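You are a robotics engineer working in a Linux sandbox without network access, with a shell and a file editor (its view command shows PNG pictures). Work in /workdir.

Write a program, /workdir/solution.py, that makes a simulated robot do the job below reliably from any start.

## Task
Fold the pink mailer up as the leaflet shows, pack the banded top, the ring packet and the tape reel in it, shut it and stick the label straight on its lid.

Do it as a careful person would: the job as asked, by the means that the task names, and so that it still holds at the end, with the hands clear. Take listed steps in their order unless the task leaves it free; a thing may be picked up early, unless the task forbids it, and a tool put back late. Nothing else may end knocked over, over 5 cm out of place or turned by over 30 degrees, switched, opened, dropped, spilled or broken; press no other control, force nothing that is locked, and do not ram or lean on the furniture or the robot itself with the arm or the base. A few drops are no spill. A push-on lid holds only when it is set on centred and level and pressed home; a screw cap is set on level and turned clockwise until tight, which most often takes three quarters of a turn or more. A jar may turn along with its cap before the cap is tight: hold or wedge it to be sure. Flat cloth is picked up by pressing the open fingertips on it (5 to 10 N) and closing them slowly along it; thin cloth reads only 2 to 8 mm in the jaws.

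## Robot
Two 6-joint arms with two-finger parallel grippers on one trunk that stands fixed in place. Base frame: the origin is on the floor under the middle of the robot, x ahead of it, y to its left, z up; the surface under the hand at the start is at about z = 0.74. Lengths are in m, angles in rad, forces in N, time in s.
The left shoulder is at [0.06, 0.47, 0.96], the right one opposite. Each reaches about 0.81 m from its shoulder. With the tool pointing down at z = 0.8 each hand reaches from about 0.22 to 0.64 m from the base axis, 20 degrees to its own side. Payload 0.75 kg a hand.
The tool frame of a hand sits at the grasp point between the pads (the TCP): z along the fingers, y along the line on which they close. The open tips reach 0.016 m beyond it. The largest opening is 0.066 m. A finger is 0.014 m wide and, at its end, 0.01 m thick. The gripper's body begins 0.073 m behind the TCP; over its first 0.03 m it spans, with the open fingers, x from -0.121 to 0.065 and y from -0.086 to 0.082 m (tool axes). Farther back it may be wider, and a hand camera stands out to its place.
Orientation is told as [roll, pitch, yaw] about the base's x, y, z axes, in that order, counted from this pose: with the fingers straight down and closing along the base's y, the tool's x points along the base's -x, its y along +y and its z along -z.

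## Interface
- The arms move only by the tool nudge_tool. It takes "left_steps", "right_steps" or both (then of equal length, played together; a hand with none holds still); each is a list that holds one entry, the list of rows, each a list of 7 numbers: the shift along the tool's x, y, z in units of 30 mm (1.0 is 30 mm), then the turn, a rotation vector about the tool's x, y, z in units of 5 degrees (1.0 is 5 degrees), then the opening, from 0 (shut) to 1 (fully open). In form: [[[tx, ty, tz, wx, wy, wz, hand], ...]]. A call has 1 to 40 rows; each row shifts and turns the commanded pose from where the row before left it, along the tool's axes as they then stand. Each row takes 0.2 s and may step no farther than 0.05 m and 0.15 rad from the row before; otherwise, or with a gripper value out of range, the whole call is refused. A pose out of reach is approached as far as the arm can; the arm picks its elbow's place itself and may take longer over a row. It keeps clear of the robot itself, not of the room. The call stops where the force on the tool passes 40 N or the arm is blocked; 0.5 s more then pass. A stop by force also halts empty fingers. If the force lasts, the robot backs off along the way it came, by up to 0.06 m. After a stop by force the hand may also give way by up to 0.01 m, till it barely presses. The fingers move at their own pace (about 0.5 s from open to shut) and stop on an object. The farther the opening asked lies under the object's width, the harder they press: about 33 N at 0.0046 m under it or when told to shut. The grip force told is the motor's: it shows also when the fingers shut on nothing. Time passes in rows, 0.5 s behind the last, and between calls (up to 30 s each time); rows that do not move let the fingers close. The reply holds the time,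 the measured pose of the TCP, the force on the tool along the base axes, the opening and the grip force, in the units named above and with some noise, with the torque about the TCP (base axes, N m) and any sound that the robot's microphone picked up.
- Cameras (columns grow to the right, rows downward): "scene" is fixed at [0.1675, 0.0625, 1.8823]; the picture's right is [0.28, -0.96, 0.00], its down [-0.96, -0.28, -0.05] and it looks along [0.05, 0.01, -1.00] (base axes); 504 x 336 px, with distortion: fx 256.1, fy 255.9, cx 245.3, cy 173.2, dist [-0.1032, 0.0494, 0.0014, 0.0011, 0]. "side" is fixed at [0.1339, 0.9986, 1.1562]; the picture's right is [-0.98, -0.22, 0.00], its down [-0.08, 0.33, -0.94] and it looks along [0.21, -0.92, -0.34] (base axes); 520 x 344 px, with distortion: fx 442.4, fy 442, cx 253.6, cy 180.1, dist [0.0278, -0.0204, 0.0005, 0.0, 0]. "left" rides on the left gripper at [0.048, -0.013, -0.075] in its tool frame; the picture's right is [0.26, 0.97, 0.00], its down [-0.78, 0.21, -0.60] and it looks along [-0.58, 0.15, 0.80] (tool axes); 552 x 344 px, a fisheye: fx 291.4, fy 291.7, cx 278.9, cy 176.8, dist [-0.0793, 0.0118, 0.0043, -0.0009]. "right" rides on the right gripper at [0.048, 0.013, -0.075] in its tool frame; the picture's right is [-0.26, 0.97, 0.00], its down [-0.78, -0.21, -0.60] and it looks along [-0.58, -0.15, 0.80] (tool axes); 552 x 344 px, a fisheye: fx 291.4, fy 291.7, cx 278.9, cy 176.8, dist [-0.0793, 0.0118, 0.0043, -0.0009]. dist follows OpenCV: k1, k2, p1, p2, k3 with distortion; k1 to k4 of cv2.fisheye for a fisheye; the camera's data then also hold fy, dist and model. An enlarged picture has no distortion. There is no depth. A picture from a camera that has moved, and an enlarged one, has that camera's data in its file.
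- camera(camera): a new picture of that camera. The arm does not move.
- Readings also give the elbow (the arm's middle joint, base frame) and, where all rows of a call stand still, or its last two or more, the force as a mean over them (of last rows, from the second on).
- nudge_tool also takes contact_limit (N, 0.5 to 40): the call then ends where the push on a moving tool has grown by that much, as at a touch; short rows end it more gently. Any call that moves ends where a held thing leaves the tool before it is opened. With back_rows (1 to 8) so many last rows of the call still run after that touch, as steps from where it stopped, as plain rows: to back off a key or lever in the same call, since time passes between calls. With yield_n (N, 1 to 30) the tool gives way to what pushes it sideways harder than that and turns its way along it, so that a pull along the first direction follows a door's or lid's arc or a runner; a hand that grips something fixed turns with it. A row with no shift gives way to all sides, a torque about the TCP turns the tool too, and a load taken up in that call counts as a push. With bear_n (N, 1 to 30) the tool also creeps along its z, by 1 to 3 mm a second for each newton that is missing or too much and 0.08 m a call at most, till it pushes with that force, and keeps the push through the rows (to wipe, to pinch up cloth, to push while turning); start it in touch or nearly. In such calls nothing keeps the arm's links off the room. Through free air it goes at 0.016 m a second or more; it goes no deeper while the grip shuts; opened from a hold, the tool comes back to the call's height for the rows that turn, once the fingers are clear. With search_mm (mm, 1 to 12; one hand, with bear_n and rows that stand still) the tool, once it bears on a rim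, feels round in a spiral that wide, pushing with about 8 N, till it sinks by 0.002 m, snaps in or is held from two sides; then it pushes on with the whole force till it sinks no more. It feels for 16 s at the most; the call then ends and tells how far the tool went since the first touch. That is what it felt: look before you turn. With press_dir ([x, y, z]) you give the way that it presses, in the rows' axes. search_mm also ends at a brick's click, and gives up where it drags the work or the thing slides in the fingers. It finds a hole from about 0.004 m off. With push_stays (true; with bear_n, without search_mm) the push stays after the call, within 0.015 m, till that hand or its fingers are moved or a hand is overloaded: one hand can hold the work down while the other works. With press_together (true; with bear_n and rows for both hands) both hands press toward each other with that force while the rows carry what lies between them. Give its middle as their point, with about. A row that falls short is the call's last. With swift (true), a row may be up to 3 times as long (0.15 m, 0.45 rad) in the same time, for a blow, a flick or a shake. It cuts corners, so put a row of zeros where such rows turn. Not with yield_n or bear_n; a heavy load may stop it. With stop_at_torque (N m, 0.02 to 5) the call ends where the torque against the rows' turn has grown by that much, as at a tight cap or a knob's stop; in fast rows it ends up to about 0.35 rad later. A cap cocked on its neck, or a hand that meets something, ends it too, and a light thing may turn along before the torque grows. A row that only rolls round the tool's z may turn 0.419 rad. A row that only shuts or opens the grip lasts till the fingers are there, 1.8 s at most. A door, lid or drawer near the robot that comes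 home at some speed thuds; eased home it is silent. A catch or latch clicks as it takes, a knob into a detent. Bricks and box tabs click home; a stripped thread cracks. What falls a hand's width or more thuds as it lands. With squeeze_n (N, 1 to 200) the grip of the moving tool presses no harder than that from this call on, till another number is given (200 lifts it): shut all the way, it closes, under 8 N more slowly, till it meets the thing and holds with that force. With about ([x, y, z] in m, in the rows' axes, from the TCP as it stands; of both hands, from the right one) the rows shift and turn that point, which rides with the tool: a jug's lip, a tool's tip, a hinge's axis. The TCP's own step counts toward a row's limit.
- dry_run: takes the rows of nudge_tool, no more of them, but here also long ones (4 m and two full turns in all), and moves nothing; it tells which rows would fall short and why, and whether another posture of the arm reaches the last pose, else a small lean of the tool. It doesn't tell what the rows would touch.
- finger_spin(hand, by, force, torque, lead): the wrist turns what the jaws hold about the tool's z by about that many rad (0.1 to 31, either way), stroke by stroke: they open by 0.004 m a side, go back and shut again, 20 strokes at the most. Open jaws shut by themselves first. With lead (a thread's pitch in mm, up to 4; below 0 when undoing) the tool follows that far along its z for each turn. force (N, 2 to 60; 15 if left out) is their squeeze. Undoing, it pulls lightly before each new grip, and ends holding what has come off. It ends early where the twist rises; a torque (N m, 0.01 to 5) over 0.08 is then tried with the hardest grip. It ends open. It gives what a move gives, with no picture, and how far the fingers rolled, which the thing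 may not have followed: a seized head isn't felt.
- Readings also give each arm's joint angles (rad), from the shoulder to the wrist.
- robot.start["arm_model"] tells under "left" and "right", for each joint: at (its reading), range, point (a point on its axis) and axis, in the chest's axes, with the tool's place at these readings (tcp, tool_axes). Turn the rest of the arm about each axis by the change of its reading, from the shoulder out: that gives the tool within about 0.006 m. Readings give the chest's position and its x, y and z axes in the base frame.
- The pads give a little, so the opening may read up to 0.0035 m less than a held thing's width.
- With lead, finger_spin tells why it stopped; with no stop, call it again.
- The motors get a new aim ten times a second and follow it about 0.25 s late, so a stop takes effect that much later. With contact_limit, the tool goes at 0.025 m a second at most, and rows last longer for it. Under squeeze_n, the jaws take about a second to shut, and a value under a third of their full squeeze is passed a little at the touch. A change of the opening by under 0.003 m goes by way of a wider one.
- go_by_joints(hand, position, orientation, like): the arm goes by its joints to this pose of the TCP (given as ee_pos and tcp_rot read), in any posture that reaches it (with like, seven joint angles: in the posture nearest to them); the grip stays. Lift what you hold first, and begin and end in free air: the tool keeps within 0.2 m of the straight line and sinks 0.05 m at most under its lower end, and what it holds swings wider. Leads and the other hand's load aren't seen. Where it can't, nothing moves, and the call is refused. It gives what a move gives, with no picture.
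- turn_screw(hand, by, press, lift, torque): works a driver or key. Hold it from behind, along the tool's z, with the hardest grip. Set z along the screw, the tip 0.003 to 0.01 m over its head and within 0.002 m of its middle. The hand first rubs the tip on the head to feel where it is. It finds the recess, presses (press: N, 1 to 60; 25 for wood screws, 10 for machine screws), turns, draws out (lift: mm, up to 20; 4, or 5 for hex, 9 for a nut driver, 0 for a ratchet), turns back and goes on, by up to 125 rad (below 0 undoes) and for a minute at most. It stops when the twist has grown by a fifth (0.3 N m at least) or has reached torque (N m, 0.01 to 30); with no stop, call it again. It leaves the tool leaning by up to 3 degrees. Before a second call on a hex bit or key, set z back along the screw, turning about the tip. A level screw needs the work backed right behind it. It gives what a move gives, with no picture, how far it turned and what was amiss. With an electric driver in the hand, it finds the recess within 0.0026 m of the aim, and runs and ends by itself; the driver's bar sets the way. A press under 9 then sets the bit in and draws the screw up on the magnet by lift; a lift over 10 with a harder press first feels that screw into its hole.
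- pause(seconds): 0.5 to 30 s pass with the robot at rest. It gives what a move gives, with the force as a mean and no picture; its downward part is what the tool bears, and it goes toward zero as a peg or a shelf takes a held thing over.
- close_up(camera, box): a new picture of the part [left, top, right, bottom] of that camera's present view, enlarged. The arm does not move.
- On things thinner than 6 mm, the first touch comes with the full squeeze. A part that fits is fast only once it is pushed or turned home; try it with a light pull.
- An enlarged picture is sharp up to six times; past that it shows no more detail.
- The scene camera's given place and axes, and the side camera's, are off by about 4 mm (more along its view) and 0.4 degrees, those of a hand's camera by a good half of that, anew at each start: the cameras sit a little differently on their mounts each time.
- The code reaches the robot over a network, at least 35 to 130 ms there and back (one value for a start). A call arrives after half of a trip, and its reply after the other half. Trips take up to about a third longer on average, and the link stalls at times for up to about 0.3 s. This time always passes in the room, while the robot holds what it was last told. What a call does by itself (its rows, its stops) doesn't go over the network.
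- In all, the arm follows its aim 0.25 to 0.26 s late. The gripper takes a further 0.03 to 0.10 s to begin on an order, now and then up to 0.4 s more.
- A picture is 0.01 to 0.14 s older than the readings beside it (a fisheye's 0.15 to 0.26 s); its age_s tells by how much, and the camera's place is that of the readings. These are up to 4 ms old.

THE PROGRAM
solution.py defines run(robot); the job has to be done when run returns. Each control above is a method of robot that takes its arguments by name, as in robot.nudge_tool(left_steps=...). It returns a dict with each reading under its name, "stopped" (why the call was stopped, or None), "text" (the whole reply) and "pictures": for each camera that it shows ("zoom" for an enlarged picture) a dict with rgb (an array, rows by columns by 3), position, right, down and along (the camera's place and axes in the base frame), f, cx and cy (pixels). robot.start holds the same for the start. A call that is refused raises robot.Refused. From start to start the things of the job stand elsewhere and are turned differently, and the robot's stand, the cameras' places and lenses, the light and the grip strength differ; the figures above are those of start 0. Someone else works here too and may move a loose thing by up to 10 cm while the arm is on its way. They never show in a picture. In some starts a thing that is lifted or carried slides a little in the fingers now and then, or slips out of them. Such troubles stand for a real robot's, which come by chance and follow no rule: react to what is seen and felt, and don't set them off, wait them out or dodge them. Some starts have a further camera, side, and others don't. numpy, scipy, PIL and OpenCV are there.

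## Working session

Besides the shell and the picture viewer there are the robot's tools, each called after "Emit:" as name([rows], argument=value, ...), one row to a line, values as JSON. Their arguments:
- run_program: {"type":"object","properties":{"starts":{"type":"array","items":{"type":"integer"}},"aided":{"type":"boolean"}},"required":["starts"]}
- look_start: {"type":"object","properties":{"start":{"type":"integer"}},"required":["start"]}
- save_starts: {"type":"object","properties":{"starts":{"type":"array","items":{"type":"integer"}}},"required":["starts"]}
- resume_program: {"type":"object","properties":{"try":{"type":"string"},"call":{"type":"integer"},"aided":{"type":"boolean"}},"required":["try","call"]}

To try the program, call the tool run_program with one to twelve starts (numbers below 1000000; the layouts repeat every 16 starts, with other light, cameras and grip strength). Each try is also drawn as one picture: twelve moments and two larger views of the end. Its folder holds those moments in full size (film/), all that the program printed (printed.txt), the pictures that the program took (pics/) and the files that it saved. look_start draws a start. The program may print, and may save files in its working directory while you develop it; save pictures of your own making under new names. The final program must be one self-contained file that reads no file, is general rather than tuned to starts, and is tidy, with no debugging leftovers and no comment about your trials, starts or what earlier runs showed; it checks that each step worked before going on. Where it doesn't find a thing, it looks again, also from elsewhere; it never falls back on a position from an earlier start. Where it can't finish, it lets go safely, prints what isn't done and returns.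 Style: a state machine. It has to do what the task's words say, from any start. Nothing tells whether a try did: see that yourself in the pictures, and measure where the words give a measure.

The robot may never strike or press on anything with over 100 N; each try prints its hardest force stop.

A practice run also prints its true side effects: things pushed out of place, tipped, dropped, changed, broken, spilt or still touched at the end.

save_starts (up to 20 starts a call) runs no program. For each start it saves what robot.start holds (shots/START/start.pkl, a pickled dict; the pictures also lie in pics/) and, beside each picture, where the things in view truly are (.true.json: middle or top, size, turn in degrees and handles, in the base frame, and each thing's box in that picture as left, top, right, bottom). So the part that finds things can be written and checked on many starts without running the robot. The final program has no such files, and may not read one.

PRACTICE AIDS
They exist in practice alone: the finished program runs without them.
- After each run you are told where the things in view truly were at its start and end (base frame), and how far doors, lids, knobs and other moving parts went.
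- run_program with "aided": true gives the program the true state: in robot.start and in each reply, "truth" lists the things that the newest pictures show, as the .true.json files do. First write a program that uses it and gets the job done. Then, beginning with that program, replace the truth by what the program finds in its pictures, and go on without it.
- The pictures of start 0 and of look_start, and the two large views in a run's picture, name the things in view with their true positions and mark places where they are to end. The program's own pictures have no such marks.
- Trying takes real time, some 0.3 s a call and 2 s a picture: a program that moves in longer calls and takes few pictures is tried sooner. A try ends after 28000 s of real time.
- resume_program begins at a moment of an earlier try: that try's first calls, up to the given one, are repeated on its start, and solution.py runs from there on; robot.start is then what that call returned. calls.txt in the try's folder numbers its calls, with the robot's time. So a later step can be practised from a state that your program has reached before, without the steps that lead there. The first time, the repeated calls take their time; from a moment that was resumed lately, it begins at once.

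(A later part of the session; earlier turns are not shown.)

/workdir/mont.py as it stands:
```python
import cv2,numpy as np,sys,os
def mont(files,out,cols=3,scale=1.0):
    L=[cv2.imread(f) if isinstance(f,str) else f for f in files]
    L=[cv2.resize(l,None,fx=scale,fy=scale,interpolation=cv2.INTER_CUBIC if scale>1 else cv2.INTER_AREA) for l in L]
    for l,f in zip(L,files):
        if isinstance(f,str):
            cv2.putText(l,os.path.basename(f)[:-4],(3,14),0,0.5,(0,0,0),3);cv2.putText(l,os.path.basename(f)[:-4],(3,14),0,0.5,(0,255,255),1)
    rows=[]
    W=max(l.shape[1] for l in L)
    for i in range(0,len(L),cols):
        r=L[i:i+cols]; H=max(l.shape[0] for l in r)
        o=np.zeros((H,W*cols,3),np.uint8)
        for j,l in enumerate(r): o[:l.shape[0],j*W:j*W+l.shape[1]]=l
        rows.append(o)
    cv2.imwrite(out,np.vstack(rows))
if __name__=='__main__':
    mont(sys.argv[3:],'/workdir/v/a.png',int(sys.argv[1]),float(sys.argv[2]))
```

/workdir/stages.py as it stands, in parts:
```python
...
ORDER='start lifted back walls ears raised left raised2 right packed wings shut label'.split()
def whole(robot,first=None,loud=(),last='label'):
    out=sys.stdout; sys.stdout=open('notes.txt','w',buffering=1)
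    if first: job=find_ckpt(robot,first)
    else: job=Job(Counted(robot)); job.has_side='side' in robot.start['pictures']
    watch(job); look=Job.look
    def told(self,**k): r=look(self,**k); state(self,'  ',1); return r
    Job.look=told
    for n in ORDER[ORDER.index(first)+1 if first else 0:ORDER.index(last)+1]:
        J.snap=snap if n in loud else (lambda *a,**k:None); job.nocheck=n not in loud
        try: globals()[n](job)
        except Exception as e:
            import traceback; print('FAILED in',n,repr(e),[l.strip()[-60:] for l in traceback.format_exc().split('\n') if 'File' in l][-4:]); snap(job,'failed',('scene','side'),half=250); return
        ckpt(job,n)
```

```bash
cd /workdir; sed -n 400,760p src/c_job.py
```

```text
        def touch(a):
            return against(R, {wall: a}, [panel], uv)

        rest = self.folds[wall]
        aside = vec(20, 0, 50) if wall == "front" else vec(85, 10, 20)
        self.fly(hand, touch(rest) + 12 * away + aside + [40, 0, 60], R)
        self.go(hand, dict(p=touch(rest) + 12 * away + aside, R=R, grip=0), dict(p=touch(rest) + 12 * away), free=True)
        self.folds[wall] = 95
        self.go(hand, dict(p=touch(95), speed=0.04), dict(rows=3))
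        snap(self, "erect")
        self.folds[wall] = 86
        self.go(hand, dict(p=touch(86) + 14 * away, speed=0.04), dict(p=touch(86) + 14 * away + aside),
                dict(p=touch(86) + 14 * away + aside + [40, 0, 60], speed=0.12), free=True)

    def raise_side(self, hand):
        """Take a side flap by its end and stand it upright, which leaves it standing half way."""
        def held(outer, top):
            folds = {"right outer": outer, "right top": top / 2, "right inner": top / 2}
            return dict(p=self.point("right inner", (215, -22), folds), R=pad_tool(0, 90 - outer - top), speed=0.06)

        self.pinch_flap(hand)
        self.folds.update({hand + " outer": 88, hand + " top": 8, hand + " inner": 8, hand + " front ear": 88, hand + " back ear": 88})
        self.go(hand, *[held(*x) for x in np.linspace((10, 52), (88, 4), 8)[1:]], dict(rows=5))
        snap(self, "upright")
        self.folds.update({hand + " outer": 45})
        self.go(hand, *[held(*x) for x in np.linspace((88, 4), (48, 22), 4)[1:]], dict(grip=0.5))
        self.go(hand, dict(p=self.tip(hand) + [25, 0, 45]), free=True)

    def die(self, u, w, lean, grip, spin=0, **rest):
        """The hand over a side wall, with the end of its outer pad at u and w; `spin` turns it about the inner pad."""
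        R = pad_tool(0, lean, -4, 90)
        inner = vec(u, -16, w) - 66 * grip * R[:, 1] * np.sign(R[0, 1])
        R = R @ rot_z(np.radians(spin))
        return dict(p=inner + 33 * grip * R[:, 1] * np.sign(R[0, 1]), R=R, grip=grip, **{"speed": 0.05, **rest})

    def fly_die(self, hand, *pose):
        way = self.die(*pose)
        self.fly(hand, way["p"], way["R"], vec(1, 0.5, 1.5, 0, 1, -2.5))

    def roll_side(self, hand):
        """Push a side flap up and roll its inner wall over with one finger, while the other backs its outer wall,
        then press the two together and slide the tab into its slot. Tells whether it clicked."""
        die = self.die
        self.fly_die(hand, 280, 190, 33, 1, 55)
        self.go(hand, die(265, 120, 33, 1, 55, speed=0.1), die(255, 56, 33, 1, 55, speed=0.1), free=True)
        self.folds.update({hand + " outer": 90, hand + " top": 65, hand + " inner": 65})
        self.go(hand, die(135, 54, 33, 1, 28), die(92, 42, 25, 0.9, 10), die(85, 36, 0, 0.7), die(85, 20, 0, 0.58), free=True)
        snap(self, "deep")
        self.folds.update({hand + " top": 82, hand + " inner": 98})
        clicks = self.body.clicks
        for _ in range(3):
            self.go(hand, die(85, 22, 0, 0.35, rows=3), die(84.5, 25, 0, 0.14, rows=3), dict(grip=0), dict(rows=2),
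                    squeeze_n=200)
            self.go(hand, dict(rows=3), die(82, 20, 0, 0, force=-15 * EZ, rows=6), dict(rows=3), squeeze_n=6)
            snap(self, "shut")
            self.go(hand, dict(force=0 * EZ), die(85, 22, 0, 0.35), squeeze_n=200)
            if self.body.clicks > clicks:
                break
        self.go(hand, dict(grip=0.5), die(96, 100, 0, 0.5, speed=0.08), free=True)
        return self.body.clicks > clicks

    def hold_side(self, hand):
        """Press on top of a rolled side wall with both fingertips."""
        self.pin(hand, vec(75, -14, 80), tool(0, 36), 0.72, 14, 25)

    def carry(self, hand, goal):
        """Take the mailer by a rolled side wall and slide it to a place."""
        self.fly_die(hand, 96, 170, 0, 0.5)
        self.go(hand, self.die(96, 100, 0, 0.5, speed=0.1), self.die(96, 45, 0, 0.5), free=True)
        self.go(hand, dict(grip=0), dict(rows=2))
        path = [Place(*x) for x in np.linspace(self.place.x, goal.x, 5)[1:]]
        self.place = goal
        self.go(hand, *[self.die(80, 46, 0, 0, place=place) for place in path], dict(grip=0.5), dict(rows=2),
                self.die(96, 100, 0, 0.5), free=True)

    # -- packing

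    def goods_views(self):
        """Pictures of the table, first its left side, with the left arm out of the way; each with its corners."""
        self.body.jump("left", vec(0.16, 0.62, 1.05), rot_z(0.9) @ DOWN)
        for low, high in (((0.19, 0.14), (0.62, 0.72)), ((0.19, -0.35), (0.62, 0.3))):
            yield self.body.from_above(corners(low, high, TABLE), 0), low, high

    def search(self, name):
        """Look over the table for one of the goods."""
        for view, low, high in self.goods_views():
            spot = find_good(view, name, low, high, TABLE + 0.014)
            if spot is not None:
                return spot
        return None

    def make_room(self):
        """Choose the line on which the blank fits between the feeder and the board, and move goods that are in the way."""
        label = self.search_label()
        self.park("right")
        if label is None:
            raise Trouble("the label was not found")
        self.feeder = label.at(corners((-60, -20), (60, 100), 0))[:, 1].max()
        for _ in range(4):
            view, low, high = next(self.goods_views())
            plan = Plan(view, low, high, TABLE + BOARD, 0.003)
            self.line = np.clip(board_edge(plan) - 0.275, self.feeder + 0.25, np.clip(0, self.feeder + 0.28, self.feeder + 0.3))
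            spots = {name: find_good(view, name, low, high, TABLE + 0.014) for name in GOODS}
            spots = {name: spot for name, spot in spots.items() if spot is not None}
            near = [name for name, spot in spots.items() if footprint(name, spot)[:, 1].min() < self.line + 0.268]
            print("  room", round(self.feeder, 3), round(board_edge(plan), 3), round(self.line, 3), list(spots), near)
            if not near:
                return
            self.move_aside(near[0], spots, plan)
        raise Trouble("the goods could not be moved out of the mailer's way")

    def move_aside(self, name, spots, plan):
        spot = spots.pop(name)
        goal = free_spot(plan, name, spot, spots, self.line + 0.29)
        if self.pick(name, spot, vec(1, 0.5, 1.5, 0, 1, 0)):
            self.body.move({"left": [Way(goal + 0.1 * EZ), Way(goal + 0.02 * EZ), Way(goal + 0.002 * EZ, speed=0.03)]}, holding=True)
            self.body.move({"left": [Way(grip=1, rows=3), Way(rows=2), Way(goal + 0.12 * EZ)]}, free=True)

    def grasp_turn(self, name, spot, posture):
        """The turn of the left hand over a thing that keeps it clear of the room and is nearest to a posture."""
        arm, p = self.arms["left"], vec(*spot[:2], TABLE + 0.004)
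        room = np.r_[BASE_EDGE, rim_points(self.place, self.folds, self.body.scene.t)]
        options = []
        for yaw in spot[2] + np.radians(np.arange(0, 360, 15 if name == "tape reel" else 180)):
            R = rot_z(yaw) @ DOWN
            q = arm.solve(p, R, posture)
            if q is not None and abs(q[5]) < 2.85:
                options.append((abs(q[5] - posture[5]) + max(0, 25 - body_clearance(p, R, room)) / 3, yaw, q))
        if not options:
            raise Trouble("the %s is out of reach" % name)
        return min(options, key=lambda option: option[0])[1:]

    def pick(self, name, spot, posture):
        """Look at a thing from above with the hand's camera, feel for what it lies on, and lift it."""
        body, arm, width = self.body, self.arms["left"], GOODS[name][1] * MM
        yaw, q = self.grasp_turn(name, spot, posture)
        R, grip = rot_z(yaw) @ DOWN, min(1, (width + 0.013) / 0.066)
        tilted = R @ rot_y(np.radians(20))
        body.jump("left", vec(*spot[:2], 0.94) - tilted @ vec(0.048, 0, -0.091), tilted, q)
        view = body.picture("left")
        seen = find_good(view, name, spot[:2] - 0.09, spot[:2] + 0.09, TABLE + 0.02, MM)
        print("  seen", name, spot, seen, round(find_good.score, 2))
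        if seen is None or np.linalg.norm(seen[:2] - spot[:2]) > 0.02:
            return False
        if name != "tape reel":
            R = rot_z(yaw + wrap(seen[2] - yaw, np.pi)) @ DOWN
        fingers = [seen[:2] + side * (33 * grip + 4) * MM * R[:2, 1] for side in (1, -1)]
        p = vec(*seen[:2], TABLE + 0.003 + BOARD * any(on_board(view, finger) for finger in fingers))
        body.move({"left": [Way(p + 0.07 * EZ, R, grip), Way(p + 0.028 * EZ, speed=0.05)]}, free=True)
        body.settle("left")
        body.move({"left": [Way(p, speed=0.04)]})
        print("  floor", p[2], arm.pose()[0][2])
        if body.error("left")[2] < 0.008:
            body.move({"left": [Way(grip=0, rows=4), Way(rows=2)]}, squeeze_n=200)
        held = arm.grip == 0 and abs(arm.width - width) < 0.008
        print("  width", arm.width)
        body.move({"left": [Way(grip=0 if held else grip), Way(vec(*p[:2], 0.885))]}, holding=held)
        return held and abs(arm.width - width) < 0.008

    def pack(self, name):
        """Pick one of the goods up and lay it in the mailer, on top of those before it."""
        p, R, near = {"banded top": (vec(0, 9, 42), pad_tool(-90, 20, 0, 90), vec(1, 0.5, 1.5, 0, 1, 0)),
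                      "ring packet": (vec(0, 6, 25), pad_tool(0, 0, -12, 90), vec(1, 0.5, 1.5, 0, 1, -2.5)),
                      "tape reel": (vec(0, 6, 41), pad_tool(0, 0, -12, 90), vec(1, 0.5, 1.5, 0, 1, -2.5))}[name]
        arm, release, over = self.arms["left"], self.way("left", p, R), p - (125 - p[2]) * R[:, 2]
        posture = arm.solve(release.p, release.R, near)
        spot = self.search(name)
        if spot is None or not self.pick(name, spot, posture):
            return False
        self.go("left", dict(p=vec(200, -40, 145), R=R, speed=0.1), dict(p=over), holding=True)
        self.body.settle("left")
        self.go("left", dict(p=p, speed=0.05), holding=True)
        snap(self, "in", ("side", "left"))
        self.go("left", dict(grip=(arm.width + 0.009) / 0.066, rows=3), dict(rows=2), dict(p=over, speed=0.06),
                dict(p=vec(200, -40, 145), speed=0.12), free=True)
        return True

    # -- shutting the lid

    def both(self, *ways, free=False, **options):
        self.body.move({hand: [self.way(hand, **w) for w in ways] for hand in HANDS}, free, **options)

    def beside(self, panel, u, v, d, rise, folds, **rest):
        """The hand coming from the side, `rise` degrees off level, closing across a panel, `d` mm before its point (u, v)."""
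        R, t = panel_frames(folds)[panel]
        return dict(p=R @ vec(u, v, CARD / 2 + d) + t, R=R @ turn(-np.pi / 2 * EX) @ tool(0, 90 - rise), **rest)

    def at_lid(self, u, s, d, back, lid, grip, **rest):
        return self.beside("lid", u, 122.2 + s, d, 30, {"back": back, "lid": lid}, grip=grip, **{"speed": 0.05, **rest})

    def crease_tuck(self, hand):
        """Take the tuck flap from the side and roll it over."""
        back = self.folds["back"]

        def at(lid, tuck, u=55, **rest):
            return self.beside("tuck", u, 255, 0, 4, {"back": back, "lid": lid, "tuck": tuck}, **{"speed": 0.06, **rest})

        self.fly(hand, at(0, 0, 170)["p"] + 20 * EZ, at(0, 0)["R"], FLIPPED)
        self.go(hand, at(0, 0, 150, grip=0.6), at(0, 0, 90), free=True)
        self.body.settle(hand)
        self.go(hand, at(0, 0), dict(grip=0.12, rows=3), dict(grip=0), dict(rows=2), squeeze_n=12)
        snap(self, "tuck", centre=(0, 20, 120))
        self.folds.update(lid=24, tuck=102)
        self.go(hand, *[at(24 * t ** 0.7, 102 * t) for t in np.linspace(0, 1, 9)[1:]])
        snap(self, "rolled", centre=(0, 20, 120))
        self.folds.update(lid=8, tuck=54)
        self.go(hand, at(16, 78), at(8, 54), dict(grip=0.5, rows=3), at(8, 54, 175), free=True, squeeze_n=200)

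    def crease_wing(self, hand):
        """Sweep a wing in with the front finger till the rear one is behind the lid, and pinch it flat."""
        def at(u, s, d, grip=0.55, **rest):
            return self.at_lid(u, s, d, self.folds["back"], self.folds.get("lid", 0), grip, **rest)

        self.fly(hand, at(190, 90, -38)["p"], at(190, 90, -38)["R"], FLIPPED)
        self.go(hand, at(190, 90, -38), at(116, 52, -38), free=True)
        self.body.settle(hand)
        self.folds[hand + " wing"] = 112
        self.go(hand, at(116, 52, -28), at(110, 53, -7), at(97, 55, 7), at(79, 57, 12), at(60, 56, 10), at(54, 56, 8, 0.35),
                at(54, 56, 3, 0.13, rows=4), dict(rows=18), squeeze_n=200)
        snap(self, "pinch")
        self.go(hand, at(56, 56, 10), at(115, 62, 10), at(190, 100, 10, speed=0.1), free=True)
        snap(self, "wing")
        self.folds[hand + " wing"] = 88

    def astride(self, lid, tuck, lean=10):
        """The hand over the ridge between lid and tuck flap: its front fingertip on the flap, its rear one on the lid."""
        R, grip = pad_tool(-90, lean, 25, 90), 1 if lid > 78 else 0.72
        frames = panel_frames({"back": 90, "lid": lid, "tuck": tuck})
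        front = -R[:, 1] * np.sign(R[1, 1])

        def touch(panel, finger):
            axes, shift = frames[panel]
            corners = [finger * (33 * grip + y) * front + x * R[:, 0] for x in (-7, 7) for y in (0, 10)]
            return axes[:, 2], axes[:, 2] @ shift - max(corners @ axes[:, 2])

        def along(panel, finger, v):
            axes, shift = frames[panel]
            return axes[:, 1], v + axes[:, 1] @ (shift - finger * 33 * grip * front)

        conditions = [touch("lid", -1), along("lid", -1, 170)] if lid > 78 else \
            [touch("tuck", 1), along("tuck", 1, 263) if lid < 20 else touch("lid", -1)]
        return dict(p=np.linalg.solve(*zip((EX, -45), *conditions)), R=R, grip=grip, speed=0.04)

    def tuck_in(self, hand):
        """Steer the tuck flap in behind the front wall while the other hand backs the box, and press the lid home."""
        stop, R = other(hand), tool(25, 60)
        behind = against(R, {"back": 87}, ["back"], (55, 79))
        self.fly(stop, behind + [100, 10, 70], R)
        self.go(stop, dict(p=behind + [50, 12, 15], R=R, grip=0), dict(p=behind + [0, 8, 0]), free=True)
        self.body.settle(stop)
        self.go(stop, dict(p=behind, speed=0.02))
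        lid = self.folds["lid"] + self.folds["back"] - 90
        first = self.astride(lid, self.folds["tuck"])
        first["p"][1] += 73 * cosd(self.folds["back"])
        self.fly(hand, first["p"] + [30, 0, 45], first["R"])
        self.go(hand, dict(first, p=first["p"] + 12 * EZ), free=True)
        self.body.settle(hand)
        path = [(3, 68), (7, 82), (12, 96), (20, 106), (30, 110), (42, 110), (54, 110), (64, 109), (74, 106, 4)]
        self.folds.update(lid=95, tuck=85)
        self.go(hand, first, *[self.astride(*a) for a in path], self.astride(82, 0, -3), self.astride(92, 0, -6),
                dict(force=-6 * EZ), dict(rows=10))
        snap(self, "pressed")
        self.go(hand, dict(force=0 * EZ), dict(p=self.tip(hand) + [20, 0, 60]), dict(p=vec(120, -36, 170), speed=0.12), free=True)
        self.go(stop, dict(p=behind + [10, 7, 0]), dict(p=behind + [100, 10, 70]), free=True)

    def press_lid(self, hand):
        """Press the lid home near its front edge. Tells whether it went all the way."""
        def at(lid):
            return dict(p=against(R, {"back": 83, "lid": lid}, ["lid"], (0, 198)), R=R, grip=0, speed=0.04)

        R, lid = tool(-30, 15), min(self.folds["lid"], 90)
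        self.fly(hand, at(lid)["p"] + [20, 0, 70], R)
        self.go(hand, dict(at(lid), p=at(lid)["p"] + 12 * EZ), free=True)
        self.body.settle(hand)
        self.go(hand, *[at(a) for a in np.linspace(lid, 97, 5)], dict(force=-6 * EZ), dict(rows=15))
        home = self.body.error(hand)[2] < 4 * MM
        snap(self, "home")
        self.folds.update(lid=97, tuck=82)
        self.go(hand, dict(force=0 * EZ), dict(p=at(97)["p"] + [20, 0, 70], speed=0.06), free=True)
        return home

    # -- the label

    def search_label(self):
        """Look for the label on its feeder, with the right arm out of the way."""
        self.body.jump("right", vec(0.16, -0.62, 1.05), rot_z(-0.9) @ DOWN)
        for low, high in (((0.19, -0.62), (0.52, -0.15)), ((0.17, -0.8), (0.66, 0.1))):
            label = find_label(self.body.from_above(corners(low, high, FEEDER_TOP), 0), low, high)
            if label:
                return label
        return None

    def peel(self, label):
        """Look at the label with the hand's camera, pinch the corner that overhangs the feeder, and lift it off."""
        over = self.way("right", vec(20, -45, 160), tool(0, 20, 90), place=label)
        self.body.jump("right", over.p, over.R)
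        self.go("right", dict(grip=1, rows=3))
        seen = find_label(self.body.picture("right"), label.x[:2] - 0.09, label.x[:2] + 0.09, MM,
                          np.degrees(label.x[2]) + vec(-6, 0, 6))
        print("  label", label.x, seen and seen.x, find_label.score)
        if seen is None:
            return False
        R, p = tool(0, 60, 90), vec(*LABEL_PINCH, 75)
        entry = self.way("right", p - 60 * R[:, 2] + [0, -15, 15], R, place=seen)
        self.body.jump("right", entry.p, entry.R, FLIPPED)
        self.go("right", dict(p=p + [35, -8, 4], R=R, grip=0.3, place=seen), free=True)
        self.body.settle("right")
        self.go("right", dict(p=p, speed=0.03, place=seen), dict(grip=0, rows=3), dict(rows=3),
                dict(p=p + [0, -2, 45], speed=0.03, place=seen), dict(p=p + [0, 0, 85], place=seen), squeeze_n=200)
        return True

    def lid_middle(self):
        return self.point("lid", (0, 169.7)) + CARD / 2 * EZ

    def lay_label(self):
        """Line the held label up over the lid by eye, tack it with the other hand, and let go. Tells whether it was held."""
        goal = vec(20, self.lid_middle()[1], 76)
        R, p = tool(0, 75, 90), goal + [LABEL_PINCH[0] - 4, LABEL_PINCH[1], 14]
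        self.go("right", dict(p=p + [120, 0, 65], R=R, speed=0.1), dict(p=p + 16 * EZ), free=True)
        for _ in range(4):
            self.body.settle("right", within=MM)
            view = self.body.from_above(self.place.at(goal + corners((-60, -60), (60, 60), 0)))
            miss = fit_label(view, self.place, goal + [1, 0, self.tip("right")[2] - 84], vec(0.38, -0.06))
            print("  hover", miss, fit_label.n)
            if miss is None:
                return False
            miss[2] += LABEL_DROOP
            back = rot_z(-miss[2])
            p = goal + back @ (vec(*self.tip("right")[:2], p[2]) - goal - [miss[0], miss[1], 0])
            R = back @ R
            if np.abs(miss / [3, 1.2, 0.015]).max() < 1:
                break
            self.go("right", dict(p=p + 16 * EZ, R=R, speed=0.03), free=True)
        self.go("right", dict(p=p, R=R, speed=0.02))
        tack = goal * [-1, 1, 1] + [19, 0, 4]
        self.fly("left", tack + [60, 0, 80], tool(0, 30))
        self.go("left", dict(p=tack + 12 * EZ, R=tool(0, 30), grip=0.7), free=True)
        self.body.settle("left")
        self.go("left", dict(p=tack, speed=0.02), dict(force=-6 * EZ), dict(rows=3))
        self.go("right", dict(p=p + 4 * EZ, grip=0.15, rows=3), dict(rows=2), dict(p=p + [30, 0, 4], speed=0.02),
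                dict(p=p + [90, 0, 40]), free=True)
        self.go("left", dict(force=0 * EZ), dict(p=tack + [10, 0, 50]), free=True)
        return True

    def smooth_label(self, middle):
        """Press the label down all over with the shut fingertips."""
        R, ways = tool(0, 5), []
        for k, u in enumerate((22, 7, -7, -22)):
            for v in vec(-32, -11, 11, 32) * (-1) ** k:
                p = middle * [-1, 1, 1] + [u, v, 0]
                ways += [dict(p=p + 9 * EZ, R=R, grip=0), dict(p=p, speed=0.04), dict(force=-6 * EZ), dict(rows=2),
                         dict(p=p + 9 * EZ, force=0 * EZ)]
        self.fly("left", ways[0]["p"] + 60 * EZ, R)
        self.go("left", *ways, dict(p=p + 70 * EZ), free=True)
```

```bash
cd /workdir; cat dev.py; cat sh.py; ls runs | tail -5; ls runs/$(ls runs | tail -1)
```

```text
# development harness: loads src/*.py into one module, checkpoints, snapshots
import sys,types,glob,pickle,os,json
def load():
    m=types.ModuleType('job'); sys.modules['job']=m
    for f in sorted(glob.glob('/workdir/src/*.py')): exec(compile(open(f).read(),f,'exec'),m.__dict__)
    return m
J=load(); globals().update({k:v for k,v in J.__dict__.items() if not k.startswith('__')})
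np.set_printoptions(precision=3,suppress=True,linewidth=200)
class Counted:
    def __init__(s,robot,n=0): s._r=robot; s.n=n; s.start=robot.start; s.Refused=robot.Refused; s.truth={}
    def __getattr__(s,k):
        f=getattr(s._r,k)
        def g(**a):
            s.n+=1
            r=f(**a)
            for t in r.get('truth',[]):
                o=s.truth.get(t['name']); s.truth[t['name']]=dict(t,n=s.n)
                if o and 'mailer' not in t['name'] and np.linalg.norm(np.subtract(o['centre'],t['centre']))>0.012: print('  [%d] MOVED'%s.n,t['name'],o['centre'],o['n'],t['centre'],t['yaw'],t['tilt'])
            for l in r['text'].split('\n'):
                if 'heard' in l or 'fell short' in l or 'falls short' in l: print('  [%d] %s'%(s.n,l[:200]))
            if 'left_force' in r:
                with open('log.txt','a') as o: o.write('%d %s t=%.1f '%(s.n,k,r['time_s'])+' '.join('%s p%s F%s w%.1f'%(h[0],np.round(np.array(r[h+'_ee_pos'])*1000).astype(int),np.round(r[h+'_force']).astype(int),r[h+'_width']*1000) for h in HANDS)+'\n')
            if r['stopped']: print('  [%d] STOP'%s.n,r['stopped'])
            return r
        return g
def ckpt(job,name):
    r=job.body.robot; job.body.robot=None
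    pickle.dump((r.n,job),open(f'ck_{name}.pkl','wb')); job.body.robot=r
    print(f'== checkpoint {name}: call {r.n}, t={job.body.reply["time_s"]}')
def restore(robot,path):
    n,job=pickle.load(open(path,'rb')); job.body.robot=Counted(robot,n); return job
def find_ckpt(robot,name):
    # newest checkpoint of that name that matches the resumed state
    for f in sorted(glob.glob(f'/workdir/runs/*/ck_{name}.pkl'),key=os.path.getmtime,reverse=True):
        n,job=pickle.load(open(f,'rb'))
        d=np.array(job.body.reply['right_joint angles']+job.body.reply['left_joint angles'])-(robot.start['right_joint angles']+robot.start['left_joint angles'])
        if abs(job.body.reply['time_s']-robot.start['time_s'])<5 and np.abs(d).max()<0.06:
            job.body.robot=Counted(robot,n); job.body.__dict__.setdefault('clicks',0); print('restored',f,n); return job
    raise Exception('no checkpoint '+str(robot.start['time_s']))
SN=[0]
def snap(job,tag,cams=('side',),centre=(0,20,70),half=150,truth=True):
    b=job.body; SN[0]+=1
    cams=[c for c in cams if c!='side' or getattr(job,'has_side',True)] or ['scene']
    for c in cams:
        if c=='side':
            if not hasattr(b,'side_view'): b.side_view=b.picture('side')
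            v=b.side_view; P=job.place.at(centre); q=v.project(P); h=half*MM*v.data['f']/np.linalg.norm(P-v.t)
            v=b.picture('side',[max(0,q[0]-1.5*h),max(0,q[1]-h),min(519,q[0]+1.5*h),min(343,q[1]+h)])
        elif c=='scene': v=b.from_above(job.place.at(np.array(centre)+np.array([[1,1,0],[-1,1,0],[1,-1,0],[-1,-1,0]])*half*0.8))
        else: v=b.picture(c)
        cv2.imwrite(f's{SN[0]:02d}_{tag}_{c}.png',v.rgb[:,:,::-1]); 
        vv=View.__new__(View); vv.__dict__={k:x for k,x in v.__dict__.items() if k not in('light','pink','evidence')}
        if c!='side': pickle.dump((vv,job.place.x,{h:(a.q,a.width) for h,a in job.arms.items()},dict(b.robot.truth),b.robot.n),open(f's{SN[0]:02d}_{tag}_{c}.pkl','wb'))
    state(job,f'{SN[0]:02d} {tag}',len(cams) if truth else 0)
def state(job,tag,k=0):
    b=job.body; T=b.robot.truth; s=''
    if k:
        for n,t in sorted(T.items()):
            if t['n']>b.robot.n-k and 'now' in t and abs(t['now'])>2.5: s+=' %s=%d'%(''.join(w[0] for w in n.split()[2:]).upper(),round(t['now']))
        f=true_folds(T)
        for h in HANDS:
            if f.get(h+' inner',0)+f.get(h+' top',0)>130:
                R,t=panel_frames(f)[h+' inner']; e=R@vec(SIGN[h]*237.1,0,CARD/2)+t; s+=' %stab u%.1f w%.1f'%(h[0],abs(e[0]),e[2])
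        m=T.get('pink mailer')
        if m and m['n']>b.robot.n-k: s+=' | box %s yaw %.1f tilt %s'%(np.round(job.place.local(m['centre'])).astype(int),m['yaw']+90-np.degrees(job.place.x[2]),m['tilt'])
    print(f'[{b.robot.n}] {tag}:',' '.join('%s%s e%s F%s w%.0f'%(h[0].upper(),np.round(job.place.local(a.pose()[0])).astype(int),np.round(b.error(h)@job.place.R/MM).astype(int),np.round(a.load@job.place.R).astype(int),a.width/MM) for h,a in job.arms.items() if a.pose()[0][2]<1.0 and not(job.anchor and job.anchor[0]==h)).replace('  ',' ').replace('  ',' '),s)

def tip(job,h,tag=''):
    a=job.arms[h]; print('   ',tag,h[0].upper(),np.round(job.place.local(a.pose()[0]),1),'dq',np.round((a.q-a.aim)*1000).astype(int),'F',np.round(a.load@job.place.R).astype(int))

import clear
JOB=[None]; LAST=[{}]
_plan=Body.plan
def plan(self,ways):
    steps=_plan(self,ways); job=JOB[0]
    if job is not None and job.place is not None and not getattr(job,'nocheck',0):
        n=max(map(len,steps.values())); res={}; f0,f1=LAST[0],dict(job.folds)
        for i in sorted(set(np.linspace(0,n-1,min(n,6)).astype(int))):
            t=(i+1)/n; f={k:f0.get(k,0)*(1-t)+f1.get(k,0)*t for k in {*f0,*f1}}
            clear.check(job,{h:steps[h][i][:2] if h in steps else (a.q,a.grip) for h,a in self.arms.items()},f,res)
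        LAST[0]=f1; r=clear.report(res,6)
        if r: print('  [%d] near: %s'%(self.robot.n+1,r))
    return steps
def watch(job): JOB[0]=job; LAST[0]=dict(job.folds); Body.plan=plan; return job

def short(n): return n.replace('pink mailer ','').replace(' wall top',' top').replace(' wall','').replace('tuck flap','tuck').replace('lid wing','wing')
def true_folds(T): return {short(n):t['now'] for n,t in T.items() if 'now' in t}
def reload_view(f):
    vv,px,Q,T,n=pickle.load(open(f,'rb')); v=View(dict(vv.data,rgb=vv.rgb)); v.R,v.t=vv.R,vv.t; v.camera=vv.camera
    return v,Place(*px),T
def overlay(v,place,folds,scale=1):
    im=cv2.resize(v.rgb[:,:,::-1].copy(),None,fx=scale,fy=scale,interpolation=cv2.INTER_CUBIC)
    for q in v.project(rim_points(place,folds,v.t)):
        if abs(q).max()<3000: cv2.circle(im,tuple(np.round((q+0.5)*scale-0.5).astype(int).tolist()),1 if scale>1 else 0,(0,255,0),-1)
    return im

J.snap=snap
def run_view(job,path):
    d=json.load(open(path[:-4]+'.json')); v=View(dict(d,rgb=cv2.imread(path)[:,:,::-1].copy())); v.camera='scene'; job.body.correct(v); return v

# ---- offline rehearsal: the arms follow their aims exactly, nothing is seen
class Mock:
    n=0; truth={}
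def rehearse(path,place=None):
    n,job=pickle.load(open(path,'rb')); b=job.body; b.robot=Mock()
    job.nocheck=0
    if place is not None: job.place=place
    def call(name,**a):
        b.robot.n+=1; b.clicks=b.robot.n
        if name=='go_by_joints': b.arms[a['hand']].reading=np.delete(a['like'],2)
        if name=='nudge_tool':
            for h,arm in b.arms.items():
                if h+'_steps' in a:
                    arm.reading=arm.aim-arm.offset; arm.width=max(arm.grip*0.066+np.linalg.norm(arm.force)*0.0002,0.002)
                    m=np.minimum(arm.aim-arm.LOW,arm.HIGH-arm.aim); d=np.linalg.norm(arm.chain(arm.aim)[2][3]-arm.shoulder)
                    if m.min()<0.15 or d>0.58 or abs(arm.aim[4])<0.2: print('  [%d] %s q'%(b.robot.n,h),np.round(arm.aim,2),'reach %.3f'%d)
        return dict(stopped=None,text='click')
    b.call=call; job.look=lambda **k:None
    J.snap=lambda job,tag,*a,**k:state(job,tag)
    for a in b.arms.values(): a.learn=lambda:None
    return watch(job)

def observe(job,tag,P,half=90,cam='left'):
    b=job.body; SN[0]+=1
    a=job.arms[cam]; p,R=a.pose(); 
    if not hasattr(b,'obs') or np.linalg.norm(b.obs[0]-p)>0.003: b.obs=(p,b.picture(cam))
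    v=b.obs[1]; q=v.project(P); h=half*MM*v.data['f']/np.linalg.norm(P-v.t)
    v=b.picture(cam,[max(0,q[0]-1.5*h),max(0,q[1]-h),min(551,q[0]+1.5*h),min(343,q[1]+h)])
    im=v.rgb[:,:,::-1]
    if v.R[2,1]>0: im=im[::-1,::-1]
    cv2.imwrite(f's{SN[0]:02d}_{tag}_obs.png',im)
    t=b.robot.truth.get('label',{}); r=job.arms['right']
    print(f'[{b.robot.n}] {tag}: R',np.round(job.label.local(r.pose()[0])),'F',np.round(r.load),'w%.1f'%(r.width/MM),'label',t.get('n'),t.get('centre'),t.get('yaw'),t.get('tilt'),t.get('foot_top_z'),{k:v for k,v in t.items() if k not in('n','centre','yaw','tilt','foot_top_z','name','size','box')})

def lab(job,tag,cams=('side','scene')):
    snap(job,tag,cams,centre=(10,0,75),half=85,truth=False)
    t=job.body.robot.truth['label']; m=job.body.robot.truth['pink mailer lid']; f=true_folds(job.body.robot.truth)
    a=np.radians(job.body.robot.truth['pink mailer']['yaw']); d=rot_z(a).T@(np.array(t['centre'])-m['centre'])*1000
    print('     label-lid',np.round(d),'yaw',t['yaw']-np.degrees(a).round(1),'tilt',t['tilt'],t['foot_top_z'],'lid',f['lid'],'back',f['back'],'n',t['n'],m['n'])
# montage of the snapshots of the newest run:  sh.py cols scale [pattern] [run]
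import sys,glob,os
from mont import mont
D=sys.argv[4] if len(sys.argv)>4 else max(glob.glob('/workdir/runs/*'),key=os.path.getmtime)
pat=sys.argv[3] if len(sys.argv)>3 else 's*'
F=sorted(sum([glob.glob(f'{D}/{p}.png') for p in pat.split(',')],[])); print(D,len(F))
if not F: F=[D+"/film.png"]
mont(F,'/workdir/v/a.png',int(sys.argv[1]),float(sys.argv[2]))
088_start5
089_start0
089_start3
089_start5
089_start9
calls.txt
ck_back.pkl
ck_lifted.pkl
ck_start.pkl
film.png
log.txt
printed.txt
s01_failed_scene.pkl
s01_failed_scene.png
s01_failed_side.pkl
s01_failed_side.png
solution.py
```

```bash
cd /workdir; sed -i 's/job.nocheck=n not in loud/job.nocheck=True/' stages.py
cat > solution.py <<'E'
import sys; sys.path.insert(0,'/workdir')
from stages import *
def run(robot): whole(robot,loud=ORDER)
E
python -c "import stages"
```

```text
(no output)
```

Emit:
run_program(starts=[16,17,18,19,20,22,23,24,25,26,27,30], aided=true)

```text
start 16: the program ran to its end; ended at 622 s after 328 calls; force stops 0; side effects: none; picture: runs/090_start16/film.png
truly, at the start (base frame, m): pink mailer middle [0.26, 0.005, 0.741], turned -114.0 degrees; banded top middle [0.398, 0.374, 0.757], turned -94.0 degrees; pink mailer inside top [0.264, 0.003, 0.743], turned -114.0 degrees; ring packet middle [0.309, 0.486, 0.748], turned 176.0 degrees; tape reel middle [0.251, 0.37, 0.757], turned -98.0 degrees; label middle [0.276, -0.337, 0.815], turned -91.0 degrees; small green board middle [0.329, 0.384, 0.744], turned -98.0 degrees; pink mailer left inner wall middle [0.342, 0.186, 0.741], turned to 0.0 degrees (shut 90.0, open 0.0); pink mailer back wall middle [0.339, -0.03, 0.741], turned to -0.0 degrees (shut 90.0, open 0.0); pink mailer right back ear middle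 [0.296, -0.122, 0.741], turned to 0.0 degrees (shut 90.0, open 0.0); pink mailer left wall top middle [0.326, 0.151, 0.741], turned to 0.0 degrees (shut 90.0, open 0.0); pink mailer right outer wall middle [0.211, -0.105, 0.741], turned to -0.0 degrees (shut 90.0, open 0.0); pink mailer left back ear middle [0.379, 0.063, 0.741], turned to 0.0 degrees (shut 90.0, open 0.0); pink mailer front wall middle [0.183, 0.04, 0.741], turned to -0.0 degrees (shut 90.0, open 0.0); pink mailer lid middle [0.415, -0.064, 0.741], turned to -0.0 degrees (shut 90.0, open 0.0); pink mailer left outer wall middle [0.309, 0.115, 0.741], turned to -0.0 degrees (shut 90.0, open 0.0)
truly, at the end (base frame, m): pink mailer middle [0.37, 0.033, 0.741], turned -90.0 degrees; banded top middle [0.384, 0.034, 0.751], turned -90.0 degrees; pink mailer inside top [0.374, 0.033, 0.743], turned -90.0 degrees; ring packet middle [0.381, 0.033, 0.768], turned -2.0 degrees; tape reel middle [0.251, 0.369, 0.757], turned -98.0 degrees; label middle [0.276, -0.337, 0.815], turned -91.0 degrees; label feeder middle [0.316, -0.338, 0.777], turned -91.0 degrees; skirt on a hanger middle [0.498, -0.725, 1.092], turned -178.0 degrees; pink mailer right lid wing middle [0.452, -0.066, 0.856], turned to -0.4 degrees (shut 90.0, open 0.0); small green board middle [0.329, 0.383, 0.744], turned -98.0 degrees; blouse on a hanger middle [0.494, -0.803, 1.118], turned 178.0 degrees; pink mailer right wall top middle [0.37, -0.047, 0.815], turned to 79.8 degrees (shut 90.0, open 0.0)
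truly, parts that move: pink mailer left inner wall turns from 90 (shut) to 0 (open) degrees: 0 at the start, 0 to 110.4 on the way, 100 at the end; pink mailer back wall turns from 90 (shut) to 0 (open) degrees: -0 at the start, -0.7 to 139.6 on the way, 73.6 at the end; pink mailer right back ear turns from 90 (shut) to 0 (open) degrees: 0 at the start, -6.7 to 146.1 on the way, 89.3 at the end; pink mailer left wall top turns from 90 (shut) to 0 (open) degrees: 0 at the start, 0 to 86.8 on the way, 79.3 at the end; pink mailer right outer wall turns from 90 (shut) to 0 (open) degrees: -0 at the start, -0.6 to 90.3 on the way, 89.6 at the end; pink mailer left back ear turns from 90 (shut) to 0 (open) degrees: 0 at the start, -6.7 to 142.6 on the way, 89.3 at the end; pink mailer front wall turns from 90 (shut) to 0 (open) degrees: -0 at the start, -0 to 140.2 on the way, 81.5 at the end; pink mailer lid turns from 90 (shut) to 0 (open) degrees: -0 at the start, -0 to 6.9 on the way, 0.4 at the end

start 17: the program ran to its end; ended at 829 s after 424 calls; force stops 0; side effects: order label is still touched; picture: runs/090_start17/film.png
truly, at the start (base frame, m): pink mailer middle [0.307, 0.043, 0.741], turned -75.0 degrees; banded top middle [0.451, 0.558, 0.748], turned 163.0 degrees; pink mailer inside top [0.311, 0.044, 0.743], turned -75.0 degrees; ring packet middle [0.35, 0.44, 0.757], turned -98.0 degrees; tape reel middle [0.263, 0.293, 0.75], turned 0.0 degrees; label middle [0.329, -0.308, 0.815], turned -92.0 degrees; pink mailer front wall middle [0.225, 0.021, 0.741], turned to -0.0 degrees (shut 90.0, open 0.0); pink mailer left front ear middle [0.2, 0.12, 0.741], turned to -0.0 degrees (shut 90.0, open 0.0); pink mailer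 back wall middle [0.39, 0.065, 0.741], turned to -0.0 degrees (shut 90.0, open 0.0); pink mailer left outer wall middle [0.277, 0.159, 0.742], turned to 0.0 degrees (shut 90.0, open 0.0); pink mailer right front ear middle [0.251, -0.076, 0.741], turned to -0.0 degrees (shut 90.0, open 0.0); pink mailer right outer wall middle [0.337, -0.073, 0.741], turned to -0.0 degrees (shut 90.0, open 0.0); pink mailer left back ear middle [0.362, 0.163, 0.741], turned to 0.0 degrees (shut 90.0, open 0.0); pink mailer left wall top middle [0.266, 0.198, 0.742], turned to -0.0 degrees (shut 90.0, open 0.0); pink mailer right back ear middle [0.414, -0.034, 0.741], turned to 0.0 degrees (shut 90.0, open 0.0); pink mailer right wall top middle [0.347, -0.112, 0.741], turned to 0.0 degrees (shut 90.0, open 0.0)
truly, at the end (base frame, m): pink mailer middle [0.379, 0.112, 0.741], turned -95.0 degrees; banded top middle [0.394, 0.11, 0.751], turned 85.0 degrees; pink mailer inside top [0.383, 0.111, 0.743], turned -95.0 degrees; ring packet middle [0.391, 0.108, 0.768], turned 175.0 degrees; tape reel middle [0.388, 0.109, 0.784], turned -49.0 degrees; label middle [0.373, 0.031, 0.855], turned -90.0 degrees; pink mailer right lid wing middle [0.368, 0.04, 0.822], turned to 89.9 degrees (shut 90.0, open 0.0); pink mailer right wall top middle [0.373, 0.032, 0.815], turned to 79.8 degrees (shut 90.0, open 0.0); pink mailer right front ear middle [0.34, 0.035, 0.779], turned to 89.4 degrees (shut 90.0, open 0.0); pink mailer right outer wall middle [0.372, 0.028, 0.778], turned to 89.7 degrees (shut 90.0, open 0.0); pink mailer right inner wall middle [0.373, 0.036, 0.78], turned to 99.5 degrees (shut 90.0, open 0.0); pink mailer right back ear middle [0.399, 0.03, 0.776], turned to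 89.4 degrees (shut 90.0, open 0.0); pink mailer tuck flap middle [0.322, 0.117, 0.882], turned to 23.0 degrees (shut 90.0, open 0.0); pink mailer lid middle [0.39, 0.111, 0.844], turned to 50.5 degrees (shut 90.0, open 0.0); pink mailer front wall middle [0.325, 0.116, 0.777], turned to 81.2 degrees (shut 90.0, open 0.0); pink mailer back wall middle [0.428, 0.108, 0.778], turned to 91.0 degrees (shut 90.0, open 0.0)
truly, parts that move: pink mailer front wall turns from 90 (shut) to 0 (open) degrees: -0 at the start, -0 to 139.8 on the way, 81.2 at the end; pink mailer left front ear turns from 90 (shut) to 0 (open) degrees: -0 at the start, -6.7 to 148.7 on the way, 89.4 at the end; pink mailer back wall turns from 90 (shut) to 0 (open) degrees: -0 at the start, -0.6 to 91.1 on the way, 91 at the end; pink mailer left outer wall turns from 90 (shut) to 0 (open) degrees: 0 at the start, -1.9 to 90.4 on the way, 89.6 at the end; pink mailer right front ear turns from 90 (shut) to 0 (open) degrees: -0 at the start, -6.7 to 146.1 on the way, 89.4 at the end; pink mailer right outer wall turns from 90 (shut) to 0 (open) degrees: -0 at the start, -0.5 to 90.3 on the way, 89.7 at the end; pink mailer left back ear turns from 90 (shut) to 0 (open) degrees: 0 at the start, -14.2 to 151.3 on the way, 89.4 at the end; pink mailer left wall top turns from 90 (shut) to 0 (open) degrees: -0 at the start, -0 to 85.6 on the way, 84.7 at the end

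start 18: the program ran to its end; ended at 188 s after 114 calls; force stops 0; side effects: order box is still touched; picture: runs/090_start18/film.png
truly, at the start (base frame, m): pink mailer middle [0.247, -0.004, 0.741], turned -64.0 degrees; banded top middle [0.423, 0.333, 0.757], turned -91.0 degrees; pink mailer inside top [0.251, -0.002, 0.743], turned -64.0 degrees; ring packet middle [0.35, 0.359, 0.757], turned -103.0 degrees; tape reel middle [0.276, 0.321, 0.757], turned -95.0 degrees; label middle [0.274, -0.375, 0.815], turned -90.0 degrees; pink mailer right back ear middle [0.367, -0.059, 0.741], turned to 0.0 degrees (shut 90.0, open 0.0); pink mailer right outer wall middle [0.299, -0.112, 0.741], turned to -0.0 degrees (shut 90.0, open 0.0); pink mailer back wall middle [0.324, 0.033, 0.741], turned to -0.0 degrees (shut 90.0, open 0.0); pink mailer right lid wing middle [0.441, -0.02, 0.741], turned to 0.0 degrees (shut 90.0, open 0.0); pink mailer right wall top middle [0.316, -0.148, 0.741], turned to 0.0 degrees (shut 90.0, open 0.0); pink mailer lid middle [0.4, 0.07, 0.741], turned to -0.0 degrees (shut 90.0, open 0.0); pink mailer right inner wall middle [0.333, -0.183, 0.741], turned to 0.0 degrees (shut 90.0, open 0.0); pink mailer right front ear middle [0.215, -0.132, 0.741], turned to -0.0 degrees (shut 90.0, open 0.0); pink mailer front wall middle [0.17, -0.041, 0.741], turned to -0.0 degrees (shut 90.0, open 0.0); pink mailer left back ear middle [0.278, 0.124, 0.741], turned to 0.0 degrees (shut 90.0, open 0.0)
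truly, at the end (base frame, m): pink mailer middle [0.297, -0.012, 0.741], turned -89.0 degrees; banded top middle [0.423, 0.333, 0.757], turned -91.0 degrees; pink mailer inside top [0.301, -0.012, 0.743], turned -89.0 degrees; ring packet middle [0.35, 0.359, 0.757], turned -103.0 degrees; tape reel middle [0.276, 0.321, 0.757], turned -95.0 degrees; label middle [0.274, -0.375, 0.815], turned -90.0 degrees; pink mailer front wall middle [0.212, -0.013, 0.742], turned to 0.1 degrees (shut 90.0, open 0.0); pink mailer back wall middle [0.383, -0.011, 0.741], turned to -0.0 degrees (shut 90.0, open 0.0); pink mailer right outer wall middle [0.299, -0.132, 0.741], turned to 0.0 degrees (shut 90.0, open 0.0); pink mailer right front ear middle [0.215, -0.115, 0.742], turned to 0.0 degrees (shut 90.0, open 0.0); pink mailer left outer wall middle [0.296, 0.108, 0.742], turned to 0.1 degrees (shut 90.0, open 0.0); pink mailer left front ear middle [0.212, 0.088, 0.742], turned to 0.1 degrees (shut 90.0, open 0.0); pink mailer right back ear middle [0.382, -0.112, 0.742], turned to 0.1 degrees (shut 90.0, open 0.0); pink mailer left back ear middle [0.38, 0.091, 0.742], turned to 0.2 degrees (shut 90.0, open 0.0); pink mailer right wall top middle [0.299, -0.172, 0.742], turned to 0.2 degrees (shut 90.0, open 0.0); pink mailer left wall top middle [0.295, 0.148, 0.742], turned to -0.2 degrees (shut 90.0, open 0.0)
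truly, parts that move: pink mailer right back ear turns from 90 (shut) to 0 (open) degrees: 0 at the start, 0 to 0.1 on the way, 0.1 at the end; pink mailer right outer wall turns from 90 (shut) to 0 (open) degrees: -0 at the start, -0 to -0 on the way, 0 at the end; pink mailer back wall turns from 90 (shut) to 0 (open) degrees: -0 at the start, -0 to -0 on the way, -0 at the end; pink mailer right lid wing turns from 90 (shut) to 0 (open) degrees: 0 at the start, 0 to 0.1 on the way, 0.1 at the end; pink mailer right wall top turns from 90 (shut) to 0 (open) degrees: 0 at the start, 0 to 0.2 on the way, 0.2 at the end; pink mailer lid turns from 90 (shut) to 0 (open) degrees: -0 at the start, -0 to -0 on the way, 0 at the end; pink mailer right inner wall turns from 90 (shut) to 0 (open) degrees: 0 at the start, 0 to 0 on the way, -0 at the end; pink mailer right front ear turns from 90 (shut) to 0 (open) degrees: -0 at the start, -0 to -0 on the way, 0 at the end

start 19: the program ran to its end; ended at 886 s after 419 calls; force stops 0; side effects: none; picture: runs/090_start19/film.png
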